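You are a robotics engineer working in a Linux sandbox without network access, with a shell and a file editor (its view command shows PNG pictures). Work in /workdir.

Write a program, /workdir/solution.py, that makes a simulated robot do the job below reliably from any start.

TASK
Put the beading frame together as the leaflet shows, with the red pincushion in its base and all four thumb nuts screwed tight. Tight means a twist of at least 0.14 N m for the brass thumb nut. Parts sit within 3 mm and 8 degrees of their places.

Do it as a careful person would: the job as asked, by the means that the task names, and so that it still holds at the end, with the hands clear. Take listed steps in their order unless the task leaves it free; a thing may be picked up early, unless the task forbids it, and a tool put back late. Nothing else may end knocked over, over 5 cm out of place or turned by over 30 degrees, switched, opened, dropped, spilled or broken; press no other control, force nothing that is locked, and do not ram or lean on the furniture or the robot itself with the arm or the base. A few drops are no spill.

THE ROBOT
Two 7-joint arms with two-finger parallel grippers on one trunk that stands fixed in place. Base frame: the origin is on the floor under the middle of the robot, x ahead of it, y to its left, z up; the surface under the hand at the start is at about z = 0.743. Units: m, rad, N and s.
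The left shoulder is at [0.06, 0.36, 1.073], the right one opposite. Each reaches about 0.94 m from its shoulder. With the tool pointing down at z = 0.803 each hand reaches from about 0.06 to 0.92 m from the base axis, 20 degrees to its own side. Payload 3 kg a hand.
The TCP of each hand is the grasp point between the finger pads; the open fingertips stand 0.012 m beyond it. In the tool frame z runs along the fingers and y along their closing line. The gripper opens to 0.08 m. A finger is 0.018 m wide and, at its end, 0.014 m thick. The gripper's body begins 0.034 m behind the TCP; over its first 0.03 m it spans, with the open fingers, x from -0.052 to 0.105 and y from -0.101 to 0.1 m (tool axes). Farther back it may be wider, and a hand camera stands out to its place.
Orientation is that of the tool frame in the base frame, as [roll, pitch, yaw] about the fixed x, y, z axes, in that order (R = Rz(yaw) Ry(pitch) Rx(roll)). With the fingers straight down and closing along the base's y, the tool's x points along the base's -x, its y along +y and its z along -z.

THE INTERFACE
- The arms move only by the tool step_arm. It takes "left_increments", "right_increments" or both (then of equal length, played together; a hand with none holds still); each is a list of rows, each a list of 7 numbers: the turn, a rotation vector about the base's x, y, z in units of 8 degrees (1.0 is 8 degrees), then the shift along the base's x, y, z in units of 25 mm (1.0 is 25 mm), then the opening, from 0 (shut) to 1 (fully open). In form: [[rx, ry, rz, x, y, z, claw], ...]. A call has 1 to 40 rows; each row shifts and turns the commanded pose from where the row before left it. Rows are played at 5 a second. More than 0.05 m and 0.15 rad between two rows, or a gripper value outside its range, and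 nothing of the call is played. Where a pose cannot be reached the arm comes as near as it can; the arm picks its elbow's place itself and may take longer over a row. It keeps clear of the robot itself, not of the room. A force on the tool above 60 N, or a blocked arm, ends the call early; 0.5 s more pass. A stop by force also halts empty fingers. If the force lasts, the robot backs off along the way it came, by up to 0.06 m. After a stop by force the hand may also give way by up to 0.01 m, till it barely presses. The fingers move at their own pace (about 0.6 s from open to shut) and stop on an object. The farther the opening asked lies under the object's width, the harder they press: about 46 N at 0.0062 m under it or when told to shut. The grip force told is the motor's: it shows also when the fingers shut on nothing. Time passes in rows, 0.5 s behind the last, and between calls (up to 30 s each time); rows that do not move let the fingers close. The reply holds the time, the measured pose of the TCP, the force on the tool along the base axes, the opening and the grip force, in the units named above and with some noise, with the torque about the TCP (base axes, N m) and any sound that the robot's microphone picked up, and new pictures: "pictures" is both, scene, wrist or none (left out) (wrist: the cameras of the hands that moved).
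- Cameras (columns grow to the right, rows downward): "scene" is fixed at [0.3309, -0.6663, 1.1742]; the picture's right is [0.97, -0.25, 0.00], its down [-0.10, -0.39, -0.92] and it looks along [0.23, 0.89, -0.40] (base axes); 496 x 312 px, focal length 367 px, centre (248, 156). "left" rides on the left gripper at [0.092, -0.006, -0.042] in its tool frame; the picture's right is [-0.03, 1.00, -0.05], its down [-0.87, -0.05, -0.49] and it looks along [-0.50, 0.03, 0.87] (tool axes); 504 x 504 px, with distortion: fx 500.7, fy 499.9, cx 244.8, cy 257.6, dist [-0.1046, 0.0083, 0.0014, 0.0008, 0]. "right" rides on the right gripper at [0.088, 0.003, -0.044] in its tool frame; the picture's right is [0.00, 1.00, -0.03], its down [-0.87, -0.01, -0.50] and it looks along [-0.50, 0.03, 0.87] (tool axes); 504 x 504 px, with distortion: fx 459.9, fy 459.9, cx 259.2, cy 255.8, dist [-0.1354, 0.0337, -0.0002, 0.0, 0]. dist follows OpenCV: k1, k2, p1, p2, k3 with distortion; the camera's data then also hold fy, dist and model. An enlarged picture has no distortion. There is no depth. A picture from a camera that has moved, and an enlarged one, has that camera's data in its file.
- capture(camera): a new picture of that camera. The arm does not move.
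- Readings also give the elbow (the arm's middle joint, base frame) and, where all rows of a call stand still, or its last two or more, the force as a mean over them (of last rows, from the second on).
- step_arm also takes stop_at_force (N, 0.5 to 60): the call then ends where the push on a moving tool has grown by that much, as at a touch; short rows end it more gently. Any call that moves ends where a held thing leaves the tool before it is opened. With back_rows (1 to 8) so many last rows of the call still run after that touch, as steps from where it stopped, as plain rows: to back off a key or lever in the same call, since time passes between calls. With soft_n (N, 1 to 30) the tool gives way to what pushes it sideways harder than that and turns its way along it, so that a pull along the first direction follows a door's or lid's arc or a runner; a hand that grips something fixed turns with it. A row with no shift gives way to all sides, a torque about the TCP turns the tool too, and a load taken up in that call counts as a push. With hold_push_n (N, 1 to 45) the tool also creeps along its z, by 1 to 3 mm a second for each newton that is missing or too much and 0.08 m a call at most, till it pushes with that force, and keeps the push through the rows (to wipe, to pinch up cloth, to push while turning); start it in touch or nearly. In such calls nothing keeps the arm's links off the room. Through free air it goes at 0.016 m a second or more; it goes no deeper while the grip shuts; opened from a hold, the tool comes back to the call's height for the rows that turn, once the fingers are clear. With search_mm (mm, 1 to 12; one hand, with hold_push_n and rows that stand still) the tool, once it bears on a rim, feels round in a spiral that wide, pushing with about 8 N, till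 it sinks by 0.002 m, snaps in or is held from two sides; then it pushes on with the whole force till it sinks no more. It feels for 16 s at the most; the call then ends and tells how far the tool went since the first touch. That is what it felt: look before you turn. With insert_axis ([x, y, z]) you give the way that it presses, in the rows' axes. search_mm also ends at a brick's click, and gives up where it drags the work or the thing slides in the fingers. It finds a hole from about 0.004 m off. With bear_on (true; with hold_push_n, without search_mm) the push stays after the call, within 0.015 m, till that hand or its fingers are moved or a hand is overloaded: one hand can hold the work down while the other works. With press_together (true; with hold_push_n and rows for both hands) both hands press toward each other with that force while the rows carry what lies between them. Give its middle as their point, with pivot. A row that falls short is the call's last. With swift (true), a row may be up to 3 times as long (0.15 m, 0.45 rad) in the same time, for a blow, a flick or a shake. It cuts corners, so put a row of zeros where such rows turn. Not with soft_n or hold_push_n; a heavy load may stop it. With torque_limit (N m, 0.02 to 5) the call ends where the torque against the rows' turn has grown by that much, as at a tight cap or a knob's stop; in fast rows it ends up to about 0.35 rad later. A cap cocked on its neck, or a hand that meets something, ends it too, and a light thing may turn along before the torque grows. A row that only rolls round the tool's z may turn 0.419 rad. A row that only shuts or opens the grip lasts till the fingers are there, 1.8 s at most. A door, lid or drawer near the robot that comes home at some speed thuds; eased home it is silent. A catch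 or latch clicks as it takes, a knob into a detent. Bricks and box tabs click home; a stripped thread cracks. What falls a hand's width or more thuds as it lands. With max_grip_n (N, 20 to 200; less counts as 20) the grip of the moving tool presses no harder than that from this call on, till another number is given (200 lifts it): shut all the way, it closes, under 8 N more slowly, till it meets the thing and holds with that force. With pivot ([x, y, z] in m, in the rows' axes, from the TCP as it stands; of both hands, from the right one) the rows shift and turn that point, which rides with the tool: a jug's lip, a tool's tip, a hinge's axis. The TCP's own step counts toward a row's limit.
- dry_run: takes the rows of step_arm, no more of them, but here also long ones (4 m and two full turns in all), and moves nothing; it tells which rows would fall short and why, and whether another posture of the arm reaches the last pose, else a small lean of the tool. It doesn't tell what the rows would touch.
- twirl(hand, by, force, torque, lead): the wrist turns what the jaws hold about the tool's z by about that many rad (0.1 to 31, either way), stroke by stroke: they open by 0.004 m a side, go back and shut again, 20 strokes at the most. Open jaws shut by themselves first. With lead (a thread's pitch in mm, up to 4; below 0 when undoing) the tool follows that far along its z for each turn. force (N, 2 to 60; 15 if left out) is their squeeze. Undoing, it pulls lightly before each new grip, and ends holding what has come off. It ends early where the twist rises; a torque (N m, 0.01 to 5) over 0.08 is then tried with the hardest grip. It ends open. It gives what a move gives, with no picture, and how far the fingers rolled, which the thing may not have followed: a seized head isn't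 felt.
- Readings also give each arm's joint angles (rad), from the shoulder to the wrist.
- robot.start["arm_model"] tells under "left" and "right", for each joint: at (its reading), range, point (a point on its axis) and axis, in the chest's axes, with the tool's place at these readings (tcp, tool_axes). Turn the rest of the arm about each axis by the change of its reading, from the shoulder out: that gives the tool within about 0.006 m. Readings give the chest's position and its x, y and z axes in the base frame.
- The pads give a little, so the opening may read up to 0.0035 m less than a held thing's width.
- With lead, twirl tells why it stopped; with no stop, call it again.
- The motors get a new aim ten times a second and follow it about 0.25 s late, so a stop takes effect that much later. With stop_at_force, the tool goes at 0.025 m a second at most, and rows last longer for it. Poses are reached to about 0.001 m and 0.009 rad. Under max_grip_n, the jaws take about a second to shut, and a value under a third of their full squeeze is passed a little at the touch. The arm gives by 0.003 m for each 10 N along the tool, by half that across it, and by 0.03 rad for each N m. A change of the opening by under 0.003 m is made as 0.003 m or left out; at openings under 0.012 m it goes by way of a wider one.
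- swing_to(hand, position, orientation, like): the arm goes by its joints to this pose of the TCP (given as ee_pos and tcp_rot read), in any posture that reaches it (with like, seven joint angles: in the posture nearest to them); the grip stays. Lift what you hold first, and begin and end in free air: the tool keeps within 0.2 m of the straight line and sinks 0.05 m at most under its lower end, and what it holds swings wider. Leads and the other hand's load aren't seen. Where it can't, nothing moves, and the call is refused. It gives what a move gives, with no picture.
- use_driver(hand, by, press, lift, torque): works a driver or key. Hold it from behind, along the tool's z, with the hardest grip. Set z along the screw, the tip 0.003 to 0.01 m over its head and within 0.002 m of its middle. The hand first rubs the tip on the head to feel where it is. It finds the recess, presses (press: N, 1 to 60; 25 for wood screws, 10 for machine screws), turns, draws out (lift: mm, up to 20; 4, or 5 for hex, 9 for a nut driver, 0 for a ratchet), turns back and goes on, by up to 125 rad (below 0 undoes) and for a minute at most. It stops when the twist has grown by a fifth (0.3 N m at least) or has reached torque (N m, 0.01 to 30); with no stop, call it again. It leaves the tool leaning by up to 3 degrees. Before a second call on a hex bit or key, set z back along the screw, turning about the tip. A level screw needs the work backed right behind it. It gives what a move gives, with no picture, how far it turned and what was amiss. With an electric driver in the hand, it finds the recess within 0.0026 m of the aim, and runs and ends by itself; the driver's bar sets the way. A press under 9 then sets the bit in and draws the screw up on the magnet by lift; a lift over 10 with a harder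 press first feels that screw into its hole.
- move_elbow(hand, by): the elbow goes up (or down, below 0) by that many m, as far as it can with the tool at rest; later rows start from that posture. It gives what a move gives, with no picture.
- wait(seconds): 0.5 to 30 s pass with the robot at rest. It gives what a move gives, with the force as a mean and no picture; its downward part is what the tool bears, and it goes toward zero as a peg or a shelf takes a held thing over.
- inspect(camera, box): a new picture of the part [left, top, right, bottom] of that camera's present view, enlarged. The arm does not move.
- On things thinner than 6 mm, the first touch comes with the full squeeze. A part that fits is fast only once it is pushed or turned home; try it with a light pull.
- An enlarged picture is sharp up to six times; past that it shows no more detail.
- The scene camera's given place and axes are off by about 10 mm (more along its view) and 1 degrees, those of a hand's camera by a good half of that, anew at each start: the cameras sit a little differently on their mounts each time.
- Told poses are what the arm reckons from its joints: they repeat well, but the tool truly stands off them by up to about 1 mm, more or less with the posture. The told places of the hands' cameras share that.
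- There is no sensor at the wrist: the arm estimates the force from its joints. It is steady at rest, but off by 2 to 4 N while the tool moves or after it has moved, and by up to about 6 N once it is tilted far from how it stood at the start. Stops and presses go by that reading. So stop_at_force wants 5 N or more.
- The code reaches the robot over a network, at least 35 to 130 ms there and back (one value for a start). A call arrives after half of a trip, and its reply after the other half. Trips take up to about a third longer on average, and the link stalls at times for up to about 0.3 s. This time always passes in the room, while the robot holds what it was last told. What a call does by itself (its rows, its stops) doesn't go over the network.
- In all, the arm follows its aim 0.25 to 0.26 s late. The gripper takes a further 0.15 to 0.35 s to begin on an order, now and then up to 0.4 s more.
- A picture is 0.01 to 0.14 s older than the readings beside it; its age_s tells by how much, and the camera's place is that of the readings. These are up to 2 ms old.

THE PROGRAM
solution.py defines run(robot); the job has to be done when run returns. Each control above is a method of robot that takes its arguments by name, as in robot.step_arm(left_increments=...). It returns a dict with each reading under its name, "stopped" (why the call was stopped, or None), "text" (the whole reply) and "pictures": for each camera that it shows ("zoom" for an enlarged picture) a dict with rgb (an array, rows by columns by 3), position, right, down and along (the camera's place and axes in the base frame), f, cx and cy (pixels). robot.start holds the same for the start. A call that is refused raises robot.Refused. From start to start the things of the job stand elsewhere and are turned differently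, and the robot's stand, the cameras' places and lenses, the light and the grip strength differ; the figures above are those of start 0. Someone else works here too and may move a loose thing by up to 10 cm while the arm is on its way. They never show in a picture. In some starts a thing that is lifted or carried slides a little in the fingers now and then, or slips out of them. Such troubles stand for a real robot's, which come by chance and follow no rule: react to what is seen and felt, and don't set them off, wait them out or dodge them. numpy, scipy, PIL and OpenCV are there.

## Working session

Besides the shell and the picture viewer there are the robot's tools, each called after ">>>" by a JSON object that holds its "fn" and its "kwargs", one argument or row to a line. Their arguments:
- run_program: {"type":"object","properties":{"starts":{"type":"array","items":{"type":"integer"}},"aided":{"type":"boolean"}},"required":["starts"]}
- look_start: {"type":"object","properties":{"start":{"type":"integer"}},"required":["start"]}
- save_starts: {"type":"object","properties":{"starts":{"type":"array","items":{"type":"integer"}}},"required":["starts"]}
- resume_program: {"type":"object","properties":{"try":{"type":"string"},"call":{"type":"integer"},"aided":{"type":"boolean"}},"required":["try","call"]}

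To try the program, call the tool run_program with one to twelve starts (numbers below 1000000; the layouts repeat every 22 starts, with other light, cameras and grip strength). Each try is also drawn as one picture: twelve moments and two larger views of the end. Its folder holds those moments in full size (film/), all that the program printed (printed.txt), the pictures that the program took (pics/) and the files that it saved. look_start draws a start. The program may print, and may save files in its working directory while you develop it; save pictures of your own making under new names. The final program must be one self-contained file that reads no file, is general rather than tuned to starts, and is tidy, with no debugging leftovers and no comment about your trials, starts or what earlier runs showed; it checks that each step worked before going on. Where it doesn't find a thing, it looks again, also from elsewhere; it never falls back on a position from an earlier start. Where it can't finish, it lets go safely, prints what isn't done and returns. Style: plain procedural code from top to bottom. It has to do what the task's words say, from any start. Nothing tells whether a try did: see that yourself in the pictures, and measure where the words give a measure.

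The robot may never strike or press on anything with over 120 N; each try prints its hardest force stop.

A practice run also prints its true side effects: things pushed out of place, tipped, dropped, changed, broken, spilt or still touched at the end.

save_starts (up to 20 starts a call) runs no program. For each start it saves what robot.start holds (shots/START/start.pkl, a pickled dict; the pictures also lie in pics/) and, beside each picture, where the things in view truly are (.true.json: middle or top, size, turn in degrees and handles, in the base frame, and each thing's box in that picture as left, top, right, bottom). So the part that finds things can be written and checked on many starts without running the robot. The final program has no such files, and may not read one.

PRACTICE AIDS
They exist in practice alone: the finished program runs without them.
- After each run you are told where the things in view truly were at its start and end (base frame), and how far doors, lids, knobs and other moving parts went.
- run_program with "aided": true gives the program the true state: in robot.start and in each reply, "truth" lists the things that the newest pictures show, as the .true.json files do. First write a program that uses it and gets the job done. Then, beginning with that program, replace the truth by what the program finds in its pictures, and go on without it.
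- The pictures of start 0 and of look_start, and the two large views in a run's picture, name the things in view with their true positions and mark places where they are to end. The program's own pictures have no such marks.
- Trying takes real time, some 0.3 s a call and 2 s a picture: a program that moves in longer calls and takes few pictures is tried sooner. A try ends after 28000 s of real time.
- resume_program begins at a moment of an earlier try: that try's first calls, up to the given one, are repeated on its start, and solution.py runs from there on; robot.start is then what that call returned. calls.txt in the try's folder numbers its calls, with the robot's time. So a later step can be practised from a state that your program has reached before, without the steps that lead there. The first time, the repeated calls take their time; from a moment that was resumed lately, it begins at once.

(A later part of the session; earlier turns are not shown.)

```bash
cd /workdir && cat src/50_relief.py src/55_find.py src/60_room.py
```

```text
# ---------------------------------------------------------------- the heights of everything on the table

def new_area(corner, size, cell):
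    """A grid of cells on the table, with the homography from (column, row) to (x, y)."""
    return {"corner": np.asarray(corner), "cell": cell, "counts": tuple(int(round(side / cell)) for side in size),
            "mapping": np.array([[0, cell, corner[0]], [cell, 0, corner[1]], [0, 0, 1]])}


def cell_places(area):
    return np.moveaxis(np.indices(area["counts"]), 0, -1) * area["cell"] + area["corner"]


def warped(image, mapping, counts, how=cv2.INTER_LINEAR):
    return cv2.warpPerspective(image, mapping, counts[1::-1], flags=how | cv2.WARP_INVERSE_MAP)


def at_height(places, z):
    return np.concatenate([places[..., :2], np.broadcast_to(np.asarray(z)[..., None], places.shape[:-1] + (1,))], -1)


def level_mapping(view, z, shrink=1):
    """The homography from (x, y) at height z to the pixels of the shrunk picture."""
    centre = (view["centre"] + 0.5) / shrink - 0.5
    lens = np.array([[view["f"] / shrink, 0, centre[0]], [0, view["f"] / shrink, centre[1]], [0, 0, 1]])
    return lens @ rot_of(view["frame"]).T @ np.c_[X, Y, z * Z - place_of(view["frame"])]


def surface_heights(view, others, table, top):
    """Per pixel of the shrunk picture: the height at which the other pictures match it best, and whether they do."""
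    above = view["frame"][2, 3] - table
    nearness = np.r_[np.arange(0.36, 0.9, 0.03), np.arange(1, 1 / max(1 - top / above, 0.3), 8 / view["f"])]
    levels, costs = table + above - above / nearness, []
    for z in levels:
        back, misfits = inverse(level_mapping(view, z, 3)), []
        for other in others:
            seen = warped(other["small"], level_mapping(other, z, 3) @ back, view["small"].shape)
            change = seen - view["small"]
            broad = cv2.blur(change, (9, 9))
            misfit = abs(change - broad) + 0.5 * np.maximum(abs(broad) - np.float32([0.12, 0.06, 0.08, 0]), 0)
            misfit = np.minimum(cv2.transform(misfit, np.float32([[1, 1, 1, 0]])), 0.25)
            misfits.append(np.where(seen[..., 3] > 0.99, cv2.blur(misfit, (5, 5)), np.float32(0.09)))
        cost = np.sort(misfits, axis=0)[:3].mean(0)
        costs.append(0.6 * cost + 0.4 * cv2.blur(cost, (13, 13)) + 0.004 * (abs(z - table) > 1e-4))
    return np.float32(np.dstack([levels[np.argmin(costs, axis=0)], (np.min(costs, axis=0) < 0.085) * view["small"][..., 3]]))


def measure_relief(views, area, table, top):
    """The area with the heights of what stands on it. What no picture shows to be free counts as taken."""
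    for view in views:
        shrunk = cv2.resize(np.float32(view["rgb"]), None, fx=1 / 3, fy=1 / 3, interpolation=cv2.INTER_AREA)
        view["small"] = np.dstack([cv2.GaussianBlur(np.log(shrunk + 20) @ MIX.T, (0, 0), 0.7), cv2.erode(cv2.resize(view["open"], shrunk.shape[1::-1]), np.ones((9, 9)))])
    even_out(views, at_height(cell_places(area)[::3, ::3], table))
    levels, step = np.linspace(top / 30, top, 30, retstep=True)
    free, taken = np.zeros((2, len(levels), *area["counts"]), np.float32)
    for view in views:
        others = sorted(views, key=lambda other: length(place_of(other["frame"]) - place_of(view["frame"])))[1:8]
        surface = surface_heights(view, others, table, top)
        for index, level in enumerate(levels):
            mapping = level_mapping(view, table + level, 3) @ area["mapping"]
            height, sure = cv2.split(warped(surface, mapping, area["counts"], cv2.INTER_NEAREST))
            over = (table + level - height) / step
            free[index] += sure * (over > 0.5)
            taken[index] += sure * (over <= 0.5) * np.where(over > -3, 1, 0.15)
    solid = (taken > free) & (taken >= 2)
    unseen = np.cumprod(free <= taken, axis=0) > 0
    heights = ndimage.median_filter(((solid | unseen) * levels[:, None, None]).max(0), 3)
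    return {**area, "heights": table + heights}


def even_out(views, places):
    """Takes the differences of exposure and colour cast out of the shrunk pictures."""
    pixels = [project(view, places) for view in views]
    shades_seen = [sample(view["small"], (where + 0.5) / 3 - 0.5)[..., :3] for view, where in zip(views, pixels)]
    inside = [in_picture(view, where) for view, where in zip(views, pixels)]
    rows, gaps = [np.ones(len(views))], [np.zeros(3)]
    for a, b in itertools.combinations(range(len(views)), 2):
        if (both := inside[a] & inside[b]).sum() > 200:
            rows.append(np.eye(len(views))[a] - np.eye(len(views))[b])
            gaps.append(np.median((shades_seen[a] - shades_seen[b])[both], axis=0))
    for view, cast in zip(views, np.linalg.lstsq(np.array(rows), np.array(gaps), rcond=None)[0]):
        view["small"][..., :3] -= cast


# ---------------------------------------------------------------- finding the parts

# The ways a part can rest: its turn from upright in degrees, and the number of headings worth trying.
RESTS = {"cushion": [(0, 1), (62, 12)], "leg": [(0, 24), (90, 60)], "slat": [(0, 120), (90, 120)],
         "roller": [(0, 180), (90, 180)], "base": [(0, 240)],
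         "nut": [(0, 1), (180, 1), (90, 16), (40, 12), (140, 12)]}
# How far a fit may turn (rad) and shift (m) a part from its guess, in the part's own axes.
SLACK = {kind: (*turns, 0.005, 0.005, 0.005) for kind, turns in (
    ("cushion", (0.05, 0.05, 0.01)), ("leg", (0.05, 0.05, 0.3)), ("slat", (0.05, 0.1, 0.1)),
    ("roller", (0.3, 0.1, 0.1)), ("nut", (0.1, 0.1, 0.01)), ("base", (1e-6, 1e-6, 0.05)))}
COUNTS = {"cushion": 1, "leg": 4, "slat": 2, "roller": 2, "nut": 4}
# How many turns about its own z leave a part looking the same; round parts are given 24.
FOLDS = {"cushion": 24, "leg": 4, "slat": 2, "roller": 2, "nut": 24, "base": 2}


def resting(shape, rot, place):
    """The pose in which the shape, so turned, stands on the place with its main body over it."""
    lowest = (shape["points"] @ rot[2]).min()
    return pose(place - (rot @ shape["solids"][0][1]) * [1, 1, 0] - lowest * Z, rot)


def middle_of(job, part):
    return apply(part["frame"], job["shapes"][part["kind"]]["solids"][0][1])


def edge_spectra(views, area, table, levels):
    """Per level, the Fourier transform of the edges that the pictures share there, as doubled angles."""
    total = np.zeros((len(levels), *area["counts"], 3), np.float32)
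    for view in views:
        to_picture = level_mapping(view, table, 1) @ area["mapping"]
        blur = 0.6 * area["cell"] * view["f"] / (view["frame"][2, 3] - table)
        flat = warped(shades(view, blur), to_picture, area["counts"])
        valid = cv2.erode(warped(view["open"], to_picture, area["counts"]), np.ones((5, 5)))
        slope = cv2.Sobel(flat, -1, 0, 1) / 4 + 1j * cv2.Sobel(flat, -1, 1, 0) / 4
        edge = (slope ** 2).sum(-1) / ((abs(slope) ** 2).sum(-1) + 14.0 ** 2) * valid
        field = np.float32(np.dstack([edge.real, edge.imag, valid]))
        for layer, z in zip(total, levels):
            layer += warped(field, inverse(to_picture) @ level_mapping(view, z, 1) @ area["mapping"], area["counts"])
    return fft2((total[..., 0] + 1j * total[..., 1]) / (total[..., 2] + np.float32(0.5)))


def match_outline(shape, rots, spectra, area, table, levels):
    """Poses in which the outline of the shape, as seen from above, best matches the shared edges."""
    best, source = np.zeros(area["counts"], np.float32), np.zeros(area["counts"], int)
    frames = []
    for rot in rots:
        frame = resting(shape, rot, table * Z)
        points, across, _ = visible_edges(shape, frame, np.array([0.01, 0.02, 50]))
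        level = abs(points[:, 2] - np.quantile(points[:, 2], 0.3)) < 0.009
        points, across = points[level], across[level]
        stencil, cells = np.zeros(area["counts"], np.complex64), points[:, :2] / area["cell"]
        for corner in grid([0, 1], [0, 1]):
            near = np.floor(cells).astype(int) + corner
            np.add.at(stencil, tuple((near % area["counts"]).T),
                      np.prod(1 - abs(cells - near), axis=1) * (across[:, 0] + 1j * across[:, 1]) ** 2 / len(points))
        stencil = np.conj(fft2(stencil))
        for spectrum, rise in zip(spectra, levels - np.median(points[:, 2])):
            if -0.003 < rise < 0.032:
                score = ifft2(spectrum * stencil).real
                source[score > best] = len(frames)
                best = np.maximum(best, score)
                frames.append(shifted(frame, rise * Z))
    return [(best[cell], shifted(frames[source[cell]], at_height(area["corner"] + np.multiply(cell, area["cell"]), 0)))
            for cell in zip(*peaks(best, 9, 150))]


def match_studs(job, views, area):
    """Poses of legs that would stand under the thin upright steel things in the pictures."""
    total, count = np.zeros((2, *area["counts"]), np.float32)
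    for view in views:
        size = 2 * int(0.007 * view["f"] / (view["frame"][2, 3] - job["table"] - 0.1)) + 1
        yellow = cv2.GaussianBlur(np.log(np.float32(view["rgb"]) + 20) @ MIX[2], (0, 0), size / 12)
        steel = np.minimum(cv2.morphologyEx(yellow, cv2.MORPH_BLACKHAT, np.ones((size, size))), 0.25)
        for rise in (0.084, 0.09, 0.096, 0.102):
            mapping = level_mapping(view, job["table"] + rise * job["scale"]) @ area["mapping"]
            total += warped(steel * view["open"], mapping, area["counts"])
            count += warped(view["open"], mapping, area["counts"])
    places = cell_places(area)[peaks(total / (count + 3), 11, 12)]
    return [pose(at_height(place, job["table"] + 0.02 * job["scale"]), turn(heading * DEG * Z)) for place in places for heading in (0, 30, 60)]


def colour_match(views, kind, shape, frame):
    """From 0 to 1: how well the pictures show the colour of that kind of part at the pose."""
    _, middle, half = shape["solids"][0]
    points = apply(frame, middle + grid(*[(-0.6, 0.6)] * 3) * half)
    seen = [sample(view["rgb"], pixels)[in_picture(view, pixels)] for view in views for pixels in [project(view, points)]]
    red, green, blue = np.vstack(seen + [np.zeros((1, 3))]).T + 5.0
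    if kind == "cushion":
        fits = (red > 1.6 * green) & (red > 1.4 * blue) & (green < 1.6 * blue + 8)
    elif kind == "nut":
        fits = (green > 1.7 * blue) & (red > 0.95 * green) & (red < 2.3 * green) | (np.minimum(red, green) > 215)
    elif kind == "roller":
        fits = (red < 1.35 * green) & (green < 1.25 * red) & (green < 1.8 * blue) & (blue < 1.25 * green) & (green > 45)
    elif kind == "base":
        fits = red > 0.9 * green
    else:
        fits = (red > green) & (green > 1.08 * blue) & (red < 2.2 * green) & (red > 45)
    return min(1.0, 1.8 * fits.mean())


def views_of(views, place, count=5):
    """The pictures that show the place from nearest."""
    showing = [view for view in views if shows(view, place, 12)]
    return sorted(showing, key=lambda view: length(place_of(view["frame"]) - place))[:count]


def search(job, views, kinds, corner, size):
    """Sightings of parts of those kinds in that region of the table, the most convincing first."""
    area, table = new_area(corner, size, 2 * MM), job["table"]
    levels = table + np.arange(0.008, 0.09, 0.005)
    spectra, sightings = edge_spectra(views, area, table, levels), []
    for kind in kinds:
        shape = job["shapes"][kind]
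        guesses = match_studs(job, views, area) if kind == "leg" else []
        for tilt, headings in RESTS[kind]:
            same = FOLDS[kind] if tilt == 0 or kind in ("slat", "roller") else 1
            rots = turn(np.arange(0, 1 / same, 1 / headings)[:, None] * 2 * np.pi * Z) @ turn(tilt * DEG * X)
            matches = [(score * colour_match(views_of(views, place_of(frame)), kind, shape, frame), frame)
                       for score, frame in match_outline(shape, rots, spectra, area, table, levels)]
            guesses += [frame for _, frame in sorted(matches, key=lambda match: -match[0])[:COUNTS.get(kind, 0) + 6]]
        for guess in guesses:
            near = views_of(views, place_of(guess))
            frame, score = fit(near, shape, guess, (6, 5, 4, 3, 2, 2), SLACK[kind])
            sightings.append({"kind": kind, "frame": frame, "score": score * colour_match(near, kind, shape, frame)})
    return sorted(sightings, key=lambda sighting: -sighting["score"])


def overlaps(job, part, other):
    """Whether two parts would take up the same room."""
    for one, two in ((part, other), (other, part)):
        _, middle, half = job["shapes"][one["kind"]]["solids"][0]
        core = middle + grid(*(np.linspace(-1, 1, 9) * (size - 0.003) for size in half)) * 0.85
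        if (distance_to(job["shapes"][two["kind"]]["solids"], apply(inverse(two["frame"]) @ one["frame"], core)) < 0).any():
            return True
    return False


def distinct(job, sightings, known):
    """The sightings that collide neither with a known part nor with a more convincing sighting."""
    kept = []
    for sighting in sightings:
        if not any(overlaps(job, sighting, other) for other in known + kept):
            kept.append(sighting)
    return kept




def levelled(job, kind, frame):
    """A round part's pose with a level x axis, and exactly upright or upside down where it nearly is."""
    if FOLDS[kind] < 24:
        return frame
    axis, middle = frame[:3, 2], job["shapes"][kind]["solids"][0][1]
    tilt = np.arccos(np.round(axis[2]) if abs(axis[2]) > 0.97 else axis[2])
    rot = turn(np.arctan2(axis[0], -axis[1]) * Z) @ turn(tilt * X)
    return pose(apply(frame, middle) - rot @ middle, rot)


def mark_bonus(job, views, kind, frame):
    """Positive where a nut's hole or the pincushion's green button shows as the pose has it, else negative."""
    shape = job["shapes"][kind]
    if kind == "nut":
        facing = [view for view in views if dot(unit(place_of(frame) - place_of(view["frame"])), frame[:3, 2]) > 0.3]
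        return 0.6 * (fit(facing, rims_only(shape), frame, (1, 0.7), [0.001] * 6)[1] - 0.3) if facing else 0.0
    if kind == "cushion":
        button = apply(frame, shape["solids"][-1][1] + ring(8) * 0.003)
        colours = np.vstack([np.float32(sample(view["rgb"], project(view, button))) for view in views])
        return 0.2 * np.mean(colours[:, 1] > colours[:, 0])
    return 0.0


def examine(job, views, kind, guess):
    """The exact pose of a part in close pictures, and how well they confirm it. Tries the ways it may lie."""
    shape = job["shapes"][kind]
    middle = shape["solids"][0][1]
    guesses = [guess]
    if FOLDS[kind] == 24:
        rots = [turn(heading * Z) @ turn(tilt * DEG * X) for tilt, count in RESTS[kind]
                for heading in np.arange(count) * 2 * np.pi / count]
        guesses += [pose(apply(guess, middle) - rot @ middle, rot) for rot in rots]
    elif kind == "roller":
        guesses += [guess @ pose(rot=turn(roll * DEG * X)) for roll in range(20, 180, 20)]
    rough = sorted((fit(views, shape, frame, (7, 5, 3, 2, 1.5), SLACK[kind]) for frame in guesses), key=lambda found: -found[1])
    guesses = [frame for frame, _ in rough[:5]]
    if kind == "nut":
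        guesses += [frame @ pose(middle, turn(np.pi * X)) for frame in guesses]
    fine = [fit(views, shape, frame, (3, 2, 1.5, 1, 0.7, 0.7), SLACK[kind]) for frame in guesses]
    frame, score = max(fine, key=lambda found: found[1] + mark_bonus(job, views, kind, found[0]))
    if FOLDS[kind] == 24:
        frame, score = fit(views, shape, levelled(job, kind, frame), (2, 1.5, 1, 0.7), [1e-6] * 3 + [0.003] * 3)
    return frame, score * colour_match(views, kind, shape, frame)


# ---------------------------------------------------------------- keeping clear of things

MAP = new_area((0.1, -0.85), (1.1, 1.9), 2 * MM)
SIDE_ROOM = 0.58
# Points on the gripper's body and on its camera, in the tool's frame.
PALM = MM * np.vstack([grid([x], np.linspace(-98, 98, count), [z]) for x, z, count in
                       [(0, -34, 23)] + [(side * x, z, count) for side in (-1, 1) for x, z, count in
                                         ((7, -34, 23), (14, -34, 23), (21, -41, 23), (27, -52, 15), (32, -70, 11), (32, -95, 9))]]
                      + [grid([45, 60], [-12, 0, 12], [-48]), grid([75, 85, 95, 107], [-18, -6, 6, 18], [-33]), grid([112], [-18, 0, 18], [-65])])


def finger_points(opening):
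    """Points on both fingers, in the tool's frame."""
    outline = [(0, 12, 14)] + [(side * x, z, thickness) for side in (-1, 1)
                               for x, z, thickness in ((5, 11.7, 14), (9, 7.5, 14), (10, -7, 15), (11, -22, 21))]
    return np.vstack([grid([x * MM], side * (opening / 2 + np.linspace(0, thickness * MM, 5)), [z * MM])
                      for x, z, thickness in outline for side in (-1, 1)])


def arm_points(hand, tools):
    """Points along the middle of the wrist and the forearm."""
    along = tools[..., :3, 2]
    elbow, wrist, forearm, outward = arm_shape(hand, place_of(tools), along)
    points = [elbow] + [place_of(tools) - back * along for back in (0.14, 0.18, 0.22, 0.26)]
    for aside, back in itertools.product((-0.06, 0.06), (0, 0.07, 0.14, 0.21, 0.28)):
        points.append(wrist - back * forearm + aside * (back < 0.2) * np.cross(along, outward))
    return np.stack(points, -2)


def cells_of(area, points):
    cells = np.rint((points[..., :2] - area["corner"]) / area["cell"]).astype(int)
    return tuple(np.moveaxis(np.clip(cells, 0, np.array(area["counts"]) - 1), -1, 0))


def room_under(points, heights, area=MAP):
    return points[..., 2] - heights[cells_of(area, points)]


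def grown(heights, by):
    steps = round(by / MAP["cell"])
    squared = cv2.dilate(heights, np.ones((3, 3)), iterations=round(0.41 * steps))
    return cv2.dilate(squared, cv2.getStructuringElement(cv2.MORPH_CROSS, (3, 3)), iterations=steps - round(0.41 * steps))


def skin_of(job, part):
    return apply(part["frame"], job["shapes"][part["kind"]]["skin"])


def heights_of(job, parts):
    heights = np.full(MAP["counts"], job["table"], np.float32)
    for part in parts:
        skin = skin_of(job, part)
        np.maximum.at(heights, cells_of(MAP, skin), np.float32(skin[:, 2]))
    return heights


def seat_frame(job, seat):
    return job["base"] @ seat["local"]


def assembled(job):
    """The base and the parts that are in their seats."""
    return [{"kind": "base", "frame": job["base"]}] + [{"kind": seat["kind"], "frame": seat_frame(job, seat)}
                                                       for seat in job["seats"] if seat["filled"]]


def map_things(job, views):
    """Maps the heights of all things that are not parts of the kit."""
    relief = measure_relief(views, new_area(MAP["corner"], np.multiply(MAP["counts"], MAP["cell"]), 5 * MM), job["table"], 0.3)
    things = np.float32(relief["heights"][cells_of(relief, cell_places(MAP))])
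    for part in job["loose"] + assembled(job):
        levels = skin_of(job, part)[:, 2]
        halo = grown(heights_of(job, [part]), 0.034 if part["kind"] == "leg" else 0.024) > job["table"] + MM
        if FOLDS[part["kind"]] == 24:
            halo &= things < levels.max() + 0.06
        things[halo] = np.minimum(things[halo], levels.min() + 0.005)
    things[cell_places(MAP)[..., 1] > job["base"][1, 3] + SIDE_ROOM] = 2.0
    job["things"] = things


def obstacles(job, without=None, parts=None):
    """Height maps, grown by the room that fingers, gripper and arm need."""
    parts = heights_of(job, [part for part in parts or job["loose"] + assembled(job) if part is not without])
    both = np.maximum(parts, job["things"])
    return {"parts": parts, "near parts": grown(parts, 0.004), "things": grown(job["things"], 0.008),
            "all": grown(both, 0.01), "wide": np.maximum(grown(parts, 0.02), grown(job["things"], 0.04)),
            "arm": np.max([grown(both, radius) + drop for radius, drop in ((0.066, 0.025), (0.054, 0.045), (0.034, 0.056))], axis=0)}


def moving_points(job, hand):
    """Points on the gripper, the fingers and what they hold, in the tool's frame."""
    points = [PALM[::2], finger_points(job["now"][hand + "_grip_width"])[::2]]
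    if held := holding(job, hand):
        points.append(apply(held["frame"], job["shapes"][held["kind"]]["points"][::7]))
    return np.vstack(points)


def headroom(job, hand, tools, layer):
    """The least height of the hand, its load and the arm above the mapped things, per tool pose."""
    return np.minimum(room_under(apply(tools, moving_points(job, hand)), job["maps"][layer]).min(-1),
                      room_under(arm_points(hand, tools), job["maps"]["arm"]).min(-1))


def within_reach(hand, tools):
    """The tool poses, drawn toward the shoulder or away from it where the arm needs that."""
    for _ in range(4):
        wrist = arm_shape(hand, place_of(tools), tools[..., :3, 2])[1] - shoulder(hand)
        excess = np.maximum(length(wrist) - LONGEST_SPAN, 0) - np.maximum(0.25 - length(wrist[..., :2]), 0)
        tools = shifted(tools, -unit(wrist * [1, 1, 0]) * excess[..., None])
    return tools


def travel(job, hand, goal):
    """Goes up, across and down to the goal, no higher than is needed to clear everything."""
    start = job["aim"][hand]
    routes = []
    for height in np.arange(min(start[2, 3], goal[2, 3], 1.2), 1.22, 0.02):
        ends = within_reach(hand, np.array([shifted(tool, Z * max(height - tool[2, 3], 0)) for tool in (start, goal)]))
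        across = within_reach(hand, tool_path(hand, *ends))
        upright = np.concatenate([tool_path(hand, start, ends[0]), tool_path(hand, goal, ends[1])])
        slanted = upright[length(upright[:, None, :2, 3] - [start[:2, 3], goal[:2, 3]]).min(1) > 0.008]
        room = headroom(job, hand, np.concatenate([ends, across]), "wide").min()
        room = min(room - 0.025, headroom(job, hand, np.concatenate([ends, slanted]), "all").min())
        routes.append((min(room, 0), height, ends[0], across))
        if room > 0:
            break
    *_, top, across = max(routes, key=lambda route: route[:2])
    if length(place_of(top) - place_of(start)) > 2 * MM:
        move(job, hand, top)
    follow(job, hand, across)
    if length(place_of(across[-1]) - place_of(goal)) > 0.1 * MM:
        move(job, hand, goal)


def vantage_points(job, hand, points, rot, nearest):
    """Tool poses from which the camera sees the points, with what speaks against each, and its lines of sight."""
    centre, mount = points.mean(0), camera_in_tool(job, hand)
    outward = unit((centre - shoulder(hand)) * [1, 1, 0])
    rots = np.array([rot] + [rot_of(rolled(hand, centre + 0.1 * Z, unit(lean * outward - Z), roll))
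                             for lean in (0, 0.5) for roll in (1.2, 0, -1.5, -3)])
    rays = unit(grid(np.linspace(-0.42, 0.42, 7), np.linspace(-0.36, 0.24, 5), [1]))
    spots = apply(mount, np.vstack([rays * nearest * farther for farther in (1, 1.2, 1.45, 1.75, 2.2)]))
    tools = pose(centre - rotate(pose(rot=rots), spots), rots[:, None]).reshape(-1, 4, 4)
    misfit = np.repeat(np.arange(len(rots)) > 0, len(spots)) * 1.5
    keep = np.flatnonzero((strain(hand, tools) < 0.95) & (tools[:, 2, 3] < 1.3))
    keep = keep[headroom(job, hand, tools[keep], "all") > 0.02]
    tools, eyes = tools[keep], place_of(tools[keep] @ mount)
    camera = {**job["lens"][hand], "frame": mount, "centre": np.array([job["lens"][hand][key] for key in ("cx", "cy")])}
    lost = ~shows({**camera, "open": open_pixels(job, hand, camera, np.eye(4))}, apply(inverse(tools), points))
    sights = unit(eyes - centre)
    blocked = (room_under(centre + sights[:, None] * np.arange(0.07, 0.2, 0.01)[:, None], job["maps"]["all"]) < 0).any(1)
    misfit = misfit[keep] + 4 * lost.mean(1) + blocked + 0.7 * length(eyes - centre) / nearest + 4 * np.maximum(0.75 - sights[:, 2], 0)
    return tools, misfit, sights


def look_at(job, hand, groups, rot, count, nearest=0.16):
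    """Pictures of each group of points from some well-separated places, with the tool turned as given if it can be."""
    tools, misfit, sights = vantage_points(job, hand, np.vstack(groups), rot, nearest)
    if not len(tools):
        raise RuntimeError("there is no place to look from")
    chosen, views = [], []
    for _ in range(count):
        chosen.insert(0, misfit.argmin())
        misfit = misfit + 2.5 * np.exp(-length(sights - sights[chosen[0]]) / 0.3)
    for tool in tools[chosen]:
        travel(job, hand, tool)
        views += [picture(job, hand, group) for group in groups]
    return views
```

```bash
cd /workdir && cat src/65_plan.py src/90_main.py dev/log.py dev/run1.py tmp/lib.py tmp/ed.py
```

```text
# ---------------------------------------------------------------- choosing hand, grasp and stopovers

# Per kind, in millimetres and degrees: the width between the pads, the points to hold, how far the TCP may
# stay short of them, the greatest lean about the closing line, and the turns about the part's length.
HOLDS = {
    "cushion": (43, [(0, 0, 19)], [2], 120, [0]),
    "leg": (20, [(0, 0, 48)], [3, 7, 10], 120, [0]),
    "slat": (24, [(x, 0, 0) for x in (-36, -18, 0, 18, 36)], [3, 8.5], 45, [0, -90, 90]),
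    "roller": (22, [(x, 0, 0) for x in (-36, 0, 36)], [3], 45, range(-90, 91, 6)),
    "nut": (26, [(0, 0, 5.5), (0, 0, -5.5)], [2, 4.5], 180, [0]),
}
# The turns from upright in which a part may be set down on the way, and in which it then comes to rest.
STOPOVERS = {"cushion": [(0, 0)], "leg": [(0, 0)], "slat": [(0, 0), (63, 0)], "roller": [(0, 0), (40, 40)],
             "nut": [(0, 0), (22.5, 0), (90, 90), (180, 180)]}
HOPELESS = 50.0
THREAD_LENGTH = 0.006


def symmetries(kind):
    spins = turn(np.arange(FOLDS[kind])[:, None] * -2 * np.pi / FOLDS[kind] * Z)
    return pose(rot=np.concatenate([spins, spins @ turn(np.pi * X)]) if kind in ("slat", "roller") else spins)


def list_grasps(job, kind):
    """The tool's poses in the part's frame, the widths that the fingers meet there, and what speaks against each."""
    width, points, shorts, lean, rolls = HOLDS[kind]
    grasps = []
    for point, short, pitch, roll in itertools.product(points, shorts, np.arange(-lean, lean + 1, 7.5), rolls):
        rot = turn(roll * DEG * X) @ turn(pitch * DEG * Y) @ DOWN
        tool = pose((np.multiply(point, job["scale"]) - short * rot[:, 2]) * MM, rot)
        if distance_to(job["shapes"][kind]["solids"], apply(tool, PALM)).min() > (0.012 if kind in ("slat", "roller") else 0.002):
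            grasps.append((tool, (10 if kind == "slat" and roll else width) * MM * job["scale"], 0.04 * short + 0.02 * abs(point[0])))
    return [np.array(column) for column in zip(*grasps)]


def finger_costs(tools, widths, maps, floor):
    """What speaks against lowering the open fingers at each tool pose, and the opening that suits it best."""
    costs, spares = [], np.array([0.014, 0.009, 0.005])
    shut = finger_points(0.0)
    sides = np.sign(finger_points(1.0)) * Y
    for spare in spares:
        fingers = apply(tools, shut + sides * (widths + spare)[:, None, None] / 2)
        cost = 30 * (0.014 - spare) + HOPELESS * (fingers[..., 2].min(-1) < floor)
        cost += 20 * (room_under(fingers, maps["parts"]) < 0).mean(-1) + 3 * (room_under(fingers, maps["near parts"]) < 0).mean(-1)
        if "close" in maps:
            cost += 4 * np.clip(-room_under(fingers, maps["close"]["heights"], maps["close"]) / 0.005, 0, 1).mean(-1)
        costs.append(cost)
    return np.min(costs, axis=0), widths + spares[np.argmin(costs, axis=0)]


def tool_costs(hand, tools, widths, maps, floor):
    """What speaks against each tool pose, and the opening to go with it."""
    costs, openings = np.full((2, *tools.shape[:-2]), HOPELESS)
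    able = (tools[..., 2, 2] < -0.17) & (abs(tools[..., 2, 1]) < 0.72)
    able[able] = strain(hand, tools[able]) < 1
    tools = tools[able]
    palm = apply(tools, PALM)
    cost, openings[able] = finger_costs(tools, np.broadcast_to(widths, able.shape)[able], maps, floor)
    cost += 1.5 * (1 + tools[:, 2, 2]) + 0.3 * length(tools[:, :2, 2]) + 1.5 * abs(tools[:, 2, 1]) + 0.8 * strain(hand, tools) ** 2
    for room, wanted, steep in ((room_under(palm, maps["near parts"]), 0.003, 0.002), (room_under(palm, maps["things"]), 0.015, 0.02),
                                (room_under(arm_points(hand, tools), maps["arm"]), 0.025, 0.02)):
        cost += (np.maximum(wanted - room.min(-1), 0) / steep) ** 2
    costs[able] = np.where(cost < 6, cost, HOPELESS)
    return costs, openings


def grasp_table(job, kind, frame, maps):
    """Tool poses (copy, grasp) on a part at that pose, with their costs and openings (hand, copy, grasp)."""
    grasps, widths, dislike = job["grasps"][kind]
    tools = frame @ symmetries(kind)[:, None] @ grasps
    floor = apply(frame, job["shapes"][kind]["points"])[:, 2].min() - (0.008 if kind == "slat" else 0)
    costs, openings = np.swapaxes([tool_costs(hand, tools, widths, maps, max(floor, job["table"]) + 0.5 * MM) for hand in HANDS], 0, 1)
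    return tools, costs + dislike, openings


def free_spots(job, kind, maps):
    """A few bare places in front of the work where a part can be set down for a new grasp."""
    bare = np.maximum(maps["parts"], job["things"])[::5, ::5] < job["table"] + 0.008
    room, places = ndimage.distance_transform_edt(bare) * 5 * MAP["cell"], cell_places(MAP)[::5, ::5]
    ahead = max(0.46, job["base"][0, 3] - 0.24)
    unfit = (room < length(job["shapes"][kind]["points"][:, :2]).max() + 0.025) | (places[..., 0] < ahead - 0.07)
    misfits = [length(places - (ahead, aside)) + 1.5 * np.maximum(0.13 - room, 0) + 10 * unfit for aside in (0, -0.22, 0.22)]
    return [at_height(places.reshape(-1, 2)[misfit.argmin()], job["table"]) for misfit in misfits if misfit.min() < 10]


def list_stopovers(job, kind, maps):
    """Poses for setting a part down, the poses it then rests in, and the costs (hand, grasp) at both."""
    stopovers = []
    for spot, (set_down, rest) in itertools.product(free_spots(job, kind, maps), STOPOVERS[kind]):
        for heading in np.arange(0, 360 / (FOLDS[kind] if set_down % 180 == 0 else 1), 45):
            frames = [resting(job["shapes"][kind], turn(heading * DEG * Z) @ turn(tilt * DEG * X), spot) for tilt in (set_down, rest)]
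            costs = [grasp_table(job, kind, frame, maps)[1].min(1) for frame in frames[:1 + (set_down != rest)]]
            stopovers.append((*frames, costs[0] + 2.5 + 0.5 * (set_down != rest), costs[-1]))
    return stopovers


def stroke_lengths(costs):
    """For how many further steps of clockwise turn each grasp of a nut (hand, copy, grasp) stays possible."""
    return np.cumprod([np.roll(costs < 4, -step, axis=1) for step in range(13)], axis=0).sum(0) - 1


def seat_costs(job, seat):
    costs = grasp_table(job, seat["kind"], shifted(seat_frame(job, seat), THREAD_LENGTH * Z * (seat["kind"] == "nut")), job["maps"])[1]
    return (costs + 2 / np.maximum(stroke_lengths(costs), 0.5) if seat["kind"] == "nut" else costs).min(1)


def best_move(job, part, seat, maps, onward):
    """The cheapest way to take the part to one of the onward places (costs, pose to set down in, pose at rest)."""
    tools, costs, openings = grasp_table(job, part["kind"], part["frame"], maps)
    for failed in part.get("failed", ()):
        costs += 2.5 * np.exp(-length(np.cross(tools[..., :3, 1], failed[:3, 1])) / 0.4 - length(place_of(tools) - place_of(failed)) / 0.02)
    totals = costs.min(1) + np.array([option[0] for option in onward])
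    option, hand, grasp = np.unravel_index(totals.argmin(), totals.shape)
    copy = costs[hand, :, grasp].argmin()
    return {"cost": totals.min(), "part": part, "seat": seat, "hand": HANDS[hand], "tool": tools[copy, grasp],
            "opening": openings[hand, copy, grasp], "width": job["grasps"][part["kind"]][1][grasp],
            "stopover": onward[option][1:], "onward": onward}


def loss_by_waiting(job, part, stage):
    """How much harder the part will be to grasp once the first kinds of parts, that many, are in their seats."""
    kinds = list(COUNTS)[:stage]
    then = [other for other in job["loose"] + assembled(job) if other["kind"] not in kinds]
    then += [{"kind": seat["kind"], "frame": seat_frame(job, seat)} for seat in job["seats"] if seat["kind"] in kinds]
    now, later = (grasp_table(job, part["kind"], part["frame"], obstacles(job, part, parts))[1].min() for parts in (None, then))
    return np.clip(later - now, 0, 4)


def plan_clearing(job):
    """A move that sets aside a part which the growing frame would shut in, or None."""
    for part in job["loose"]:
        if part["kind"] in ("slat", "roller", "nut") and loss_by_waiting(job, part, list(COUNTS).index(part["kind"])) > 1.8:
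            stopovers = [(putting, down, rest) for down, rest, putting, _ in list_stopovers(job, part["kind"], job["maps"])]
            if stopovers and (plan := best_move(job, part, None, obstacles(job, part), stopovers))["cost"] < HOPELESS:
                return plan
    return None


def plan_move(job, parts, seats):
    """Which of the parts to take next, toward which of the seats, and how. Far seats come first."""
    kind = seats[0]["kind"]
    around = [obstacles(job, part) for part in parts]
    goals = [[(seat_costs(job, seat),)] for seat in seats]
    urgency = [loss_by_waiting(job, part, list(COUNTS).index(kind) + 1) for part in parts]
    for with_stopovers in (False, True):
        stopovers, plans = list_stopovers(job, kind, job["maps"]) if with_stopovers else [], []
        for seat, goal in zip(seats, goals):
            onward = goal
            for _ in range(3):
                later = np.min([option[0] for option in onward], axis=0)
                onward = goal + [(putting + (taking + later).min(), down, rest) for down, rest, putting, taking in stopovers]
            plans.append([best_move(job, part, seat, maps, onward) for part, maps in zip(parts, around)])
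        costs = np.array([[plan["cost"] for plan in row] for row in plans])
        order = costs + 1 - urgency - 40 * np.array([seat_frame(job, seat)[:1, 3] for seat in seats]) * (kind in ("leg", "roller"))
        order[linear_sum_assignment(np.minimum(costs, 6))] -= 1
        row, column = np.unravel_index(order.argmin(), order.shape)
        if costs[row, column] < 3.5 and costs.min(1).max() < HOPELESS:
            break
    if costs[row, column] >= HOPELESS:
        raise RuntimeError(f"no {kind} can be brought to its place")
    return plans[row][column]




# ---------------------------------------------------------------- the job

def list_seats(scale):
    """The places of the parts on the base, in the order of the leaflet."""
    corners = list(itertools.product((-95, 95), (-65, 65)))
    places = ([("cushion", 0, 0, 0, 0)] + [("leg", x, y, 0, 0) for x, y in corners] + [("slat", x, 0, 65, 90) for x in (-95, 95)]
              + [("roller", 0, y, 76, 0) for y in (-65, 65)] + [("nut", x, y, 89, 0) for x, y in corners])
    return [{"kind": kind, "local": pose(np.multiply(place, scale * MM), turn(heading * DEG * Z)), "filled": False}
            for kind, *place, heading in places]


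def get_to_know(job):
    """Finds the base, calibrates the cameras on it, and finds the parts and what stands round them."""
    for hand in HANDS:
        move(job, hand, within_reach(hand, shifted(job["aim"][hand], Z * (1.16 - job["aim"][hand][2, 3]))))
    views, base = survey(job)
    if base is None:
        raise RuntimeError("the base is not to be seen")
    closer = []
    for hand in ("right", "left"):
        park(job, OTHER[hand])
        closer += views_round_base(job, hand, base)
    if not calibrate(job, views + closer, base):
        raise RuntimeError("the cameras could not be calibrated on the base")
    job.update(seats=list_seats(job["scale"]), loose=[], mistaken=[], grasps={kind: list_grasps(job, kind) for kind in COUNTS})
    look_over_table(job, views)


def next_step(job):
    if "maps" not in job:
        return get_to_know(job)
    if held := job["held"]:
        held["tries"] += 1
        return set_aside(job) if held["stopover"] or held["tries"] > 2 else mount(job)
    empty = [seat for seat in job["seats"] if not seat["filled"]]
    seats = [seat for seat in empty if seat["kind"] == empty[0]["kind"]]
    parts = [part for part in job["loose"] if part["kind"] == empty[0]["kind"]]
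    if not parts:
        return look_over_table(job, survey(job)[0])
    return take(job, (len(empty) == len(job["seats"]) - 1 and plan_clearing(job)) or plan_move(job, parts, seats))


import pickle,time as _t,os as _os
np.set_printoptions(precision=1,suppress=True,linewidth=250)
_LOG=open('log.txt','w');_DET=open('detail.txt','w');_N=[0];_V=[];_T0=_t.time();_TR={}
_NM={'cushion':'red pincushion','leg':'frame leg','slat':'side slat','roller':'taped roller','nut':'brass thumb nut'}
def log(*a):
    print(_N[0],*a,file=_LOG,flush=True);print('##',*a,file=_DET,flush=True)
def _d(a,b):
    return '%s %s'%((place_of(b)-place_of(a))*1e3,turn_vector(rot_of(b)@rot_of(a).T)/DEG)
_call=call
def call(job,control,**k):
    r=_call(job,control,**k);_N[0]+=1
    h=k.get('hand') or k.get('camera') or ('left' if 'left_increments' in k else 'right' if 'right_increments' in k else job.get('_h','left'));job['_h']=h
    ex=[l for l in r['text'].split('\n') if not l.startswith(('left_','right_','chest','left joints','right joints','clock','stops so far'))]
    if control!='inspect' and (control!='wait' or ex): print(_N[0],job['now'].get('clock'),control[:5],h[0],{a:(len(b) if 'incr' in a else b) for a,b in k.items()},np.array(job['now'][h+'_ee_pos'])*1e3,'F',job['now'][h+'_wrist_force'],'T',job['now'][h+'_torque'],'w',job['now'][h+'_grip_width'],ex,file=_DET,flush=True)
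    for l in ex:
        if control!='inspect' and not any(s in l for s in('as much as was asked',)): log('   !',l[:150])
    return r
_picture=picture
def picture(job,hand,*a,**k):
    v=_picture(job,hand,*a,**k);v['n']=_N[0];v['tool']=tool_pose(job,hand);v['truth']=job['now'].get('truth');v['held']=job['held'] and dict(job['held']);_V.append(v)
    for old in _V[:-40]: old.pop('shades',None)
    return v
def _wrap(name,after):
    f=globals()[name]
    def g(*a,**k):
        pre=a[0]['held']['frame'] if name=='check_hold' else None
        r=f(*a,**k);after(r if pre is None else pre,*a,**k);return r
    globals()[name]=g
_F=[None]
def _fit(r,*a,**k): _F.append(r);del _F[:-30]
_wrap('fit',_fit)
_wrap('examine',lambda r,job,v,kind,g:log('  examine',kind,(place_of(r[0])-place_of(g))*1e3,'tilt %.0f'%(np.arccos(np.clip(r[0][2,2],-1,1))/DEG),'%.2f'%r[1]))
_wrap('study',lambda p,*a:log('TAKE',p['part']['kind'],p['hand'],place_of(p['tool'])*1e3,'cost %.1f tilt %.0f open %.0f'%(p['cost'],np.arccos(min(1,-p['tool'][2,2]))/DEG,p['opening']*1e3),'stopover' if p['stopover'] else ''))
_wrap('check_hold',lambda pre,job:log('  hold',_d(pre,job['held']['frame']),'%.2f/%.2f'%(_F[-(19 if job['held']['kind']=='roller' else 7)][1],max(f[1] for f in _F[-6:])),'w',job['now'][job['held']['hand']+'_grip_width']))
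_wrap('measure_seat',lambda r,job,h,seat,rot:log('  seat',place_of(r)*1e3,_d(seat_frame(job,seat),r),'%.2f %.2f'%(_F[-2][1],_F[-1][1]),'tilt %.0f'%(np.arccos(min(1,-rot[2,2]))/DEG)))
_wrap('settle',lambda r,job,h,tool,*a,**k:print('   settled',r,_d(tool,tool_pose(job,h)),file=_DET))
_wrap('lower',lambda r,job,h,tool,e:log('  lower',_d(tool,tool_pose(job,h))))
_wrap('check_seat',lambda r,job,h,seat:log('  sits',_d(seat_frame(job,seat),_F[-1][0]),'%.2f'%_F[-1][1],'t',job['now']['clock'],'real %.0f'%(_t.time()-_T0)))
_wrap('take_stock',lambda r,job,*a:log('stock',place_of(job['base'])*1e3,'%.4f'%job['scale'],[(p['kind'][0],round(p['score']*100)) for p in job['loose']]))
def _save(job,name):
    pickle.dump({k:v for k,v in job.items() if k not in('robot','maps','shapes')}|{'things':np.float16(job.get('things',0))},open(name,'wb'))
def _dump():
    pickle.dump([{k:(cv2.imencode('.png',x)[1] if k=='rgb' else np.packbits(x>0) if k=='open' else x) for k,x in v.items() if k not in('shades','small')} for v in _V],open('views.pkl','wb'))
def _restore(robot,path):
    job=pickle.load(open(path,'rb'));job['robot']=robot;job['now'].update(robot.start);job['things']=np.float32(job['things'])
    job['shapes']={k:make_shape(d,job['scale'],True) for k,d in DRAWINGS.items()};job['grasps']={k:list_grasps(job,k) for k in COUNTS};job['maps']=obstacles(job);_N[0]=int(path.split('ck')[-1][:-4]);return job


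def screw_down(job,hand,target):
    job['_target']=target;_save(job,f'ck{_N[0]}.pkl');log('at nut');raise KeyError('stop')
def run(robot):
    job=new_job(robot);bad=0
    try:
        while bad<4:
            try: next_step(job)
            except RuntimeError as e:
                log('TROUBLE',e);bad+=1
                if job['held'] and job['now'][job['held']['hand']+'_grip_width']<.5*job['held']['width']: break
            _save(job,f'ck{_N[0]}.pkl')
    except Exception:
        import traceback;log(traceback.format_exc()[-600:])
    _dump()
import glob,pickle,sys,time,os
sys.path.insert(0,'/workdir/tmp')
from mont import mont
for _f in sorted(glob.glob('/workdir/src/*.py')): exec(compile(open(_f).read(),_f,'exec'))
np.set_printoptions(precision=3,suppress=True,linewidth=200)
def load(s,name='data.pkl'): return pickle.load(open(sorted(glob.glob(f'/workdir/runs/*_start{s}/{name}'))[-1],'rb'))
def bgr(v): return v['rgb'][...,::-1].copy()
def overlay(v,items,k=1):
    im=cv2.resize(bgr(v),None,fx=k,fy=k,interpolation=cv2.INTER_CUBIC)
    for sh,f in items:
        P=visible_edges(sh,f,place_of(v['frame']))[0]
        for q in project(v,P):
            if abs(q).max()<2000: cv2.circle(im,tuple((((q+.5)*k-.5)*16).astype(int).tolist()),14,(0,255,0),-1,cv2.LINE_AA,4)
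    return im
def paramfit(groups,draw,p,reaches=(2,1.5,1,1,.6,.6)):
    p=np.array(p,float)
    for reach in reaches:
        A=[];b=[];w=[]
        for gi,g in enumerate(groups):
            views,f,s=g;sh=make_shape(draw(p+1e-4),s);D=[(make_shape(draw(p+1e-4+1e-6*e),s)['points']-sh['points'])/1e-9 for e in np.eye(len(p))]
            for v,P,N,off,pl,px in collect_edges(views,sh,f,reach*MM):
                idx=length(apply(inverse(f),P)[:,None]-sh['points']).argmin(1)
                r=np.zeros((len(P),len(p)+6*len(groups)));r[:,:len(p)]=np.array([dot(rotate(f,d[idx]),N) for d in D]).T
                r[:,len(p)+6*gi:len(p)+6*gi+6]=motion_rows(P,N,f);A.append(r);b.append(off);w.append(pl)
        st=robust_step(np.vstack(A),np.concatenate(b),np.concatenate(w),.3*reach*MM,np.r_[[.002]*len(p),np.tile([.03]*3+[.002]*3,len(groups))],0)
        p+=st[:len(p)]*1e3
        for gi,g in enumerate(groups): g[1]=nudged(g[1],st[len(p)+6*gi:len(p)+6*gi+6])
    return p
def data(S):
    D=load(S);job=D['job']
    for v in D['survey']+D['cal']+[v for n in D['near'] for v in n[2]]: v['frame']=v['told']@job['mount_error'][v['hand']];job['held']=None;job['now']={h+'_grip_width':.08 for h in HANDS};v['open']=open_pixels(job,v['hand'],v,v['frame']@inverse(camera_in_tool(job,v['hand'])))
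    job['shapes']={k:make_shape(d,job['scale'],True) for k,d in DRAWINGS.items()}
    return D,job
def heat(H,top=.31): return cv2.applyColorMap(np.uint8(np.clip(np.sqrt(np.maximum(H,0)/top),0,1)*255),cv2.COLORMAP_TURBO)
def ortho(views,z,cell=.005):
    P=cell_places(new_area((.1,-.85),(1.1,1.9),cell));A=[]
    for v in views:
        px=project(v,at_height(P,z));a=sample(bgr(v).astype(np.float32),px);a[~in_picture(v,px)]=np.nan;A.append(a)
    import warnings;warnings.simplefilter('ignore')
    return np.uint8(np.nan_to_num(np.nanmedian(A,0)))
NAMES={'cushion':'red pincushion','leg':'frame leg','slat':'side slat','roller':'taped roller','nut':'brass thumb nut'}
TC={'cushion':9,'leg':36,'slat':0,'roller':0,'nut':0}
def terr(job,truth,p):
    c=apply(p['frame'],Z*TC[p['kind']]*MM*job['scale']);d=[length(c-t['centre']) for t in truth[NAMES[p['kind']]]]
    return int(np.argmin(d)),min(d)*1e3
def sub(f,a,b):
    f='/workdir/'+f if not f.startswith('/') else f
    s=open(f).read();assert s.count(a)==1,(f,a,s.count(a));open(f,'w').write(s.replace(a,b))
def subfn(f,name,new):
    import re
    f='/workdir/'+f
    s=open(f).read();m=re.search(r'^def '+name+r'\(.*?(?=^\S|\Z)',s,re.S|re.M);assert m,name
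    open(f,'w').write(s[:m.start()]+(new.strip('\n')+'\n\n\n' if new.strip() else '')+s[m.end():])
```

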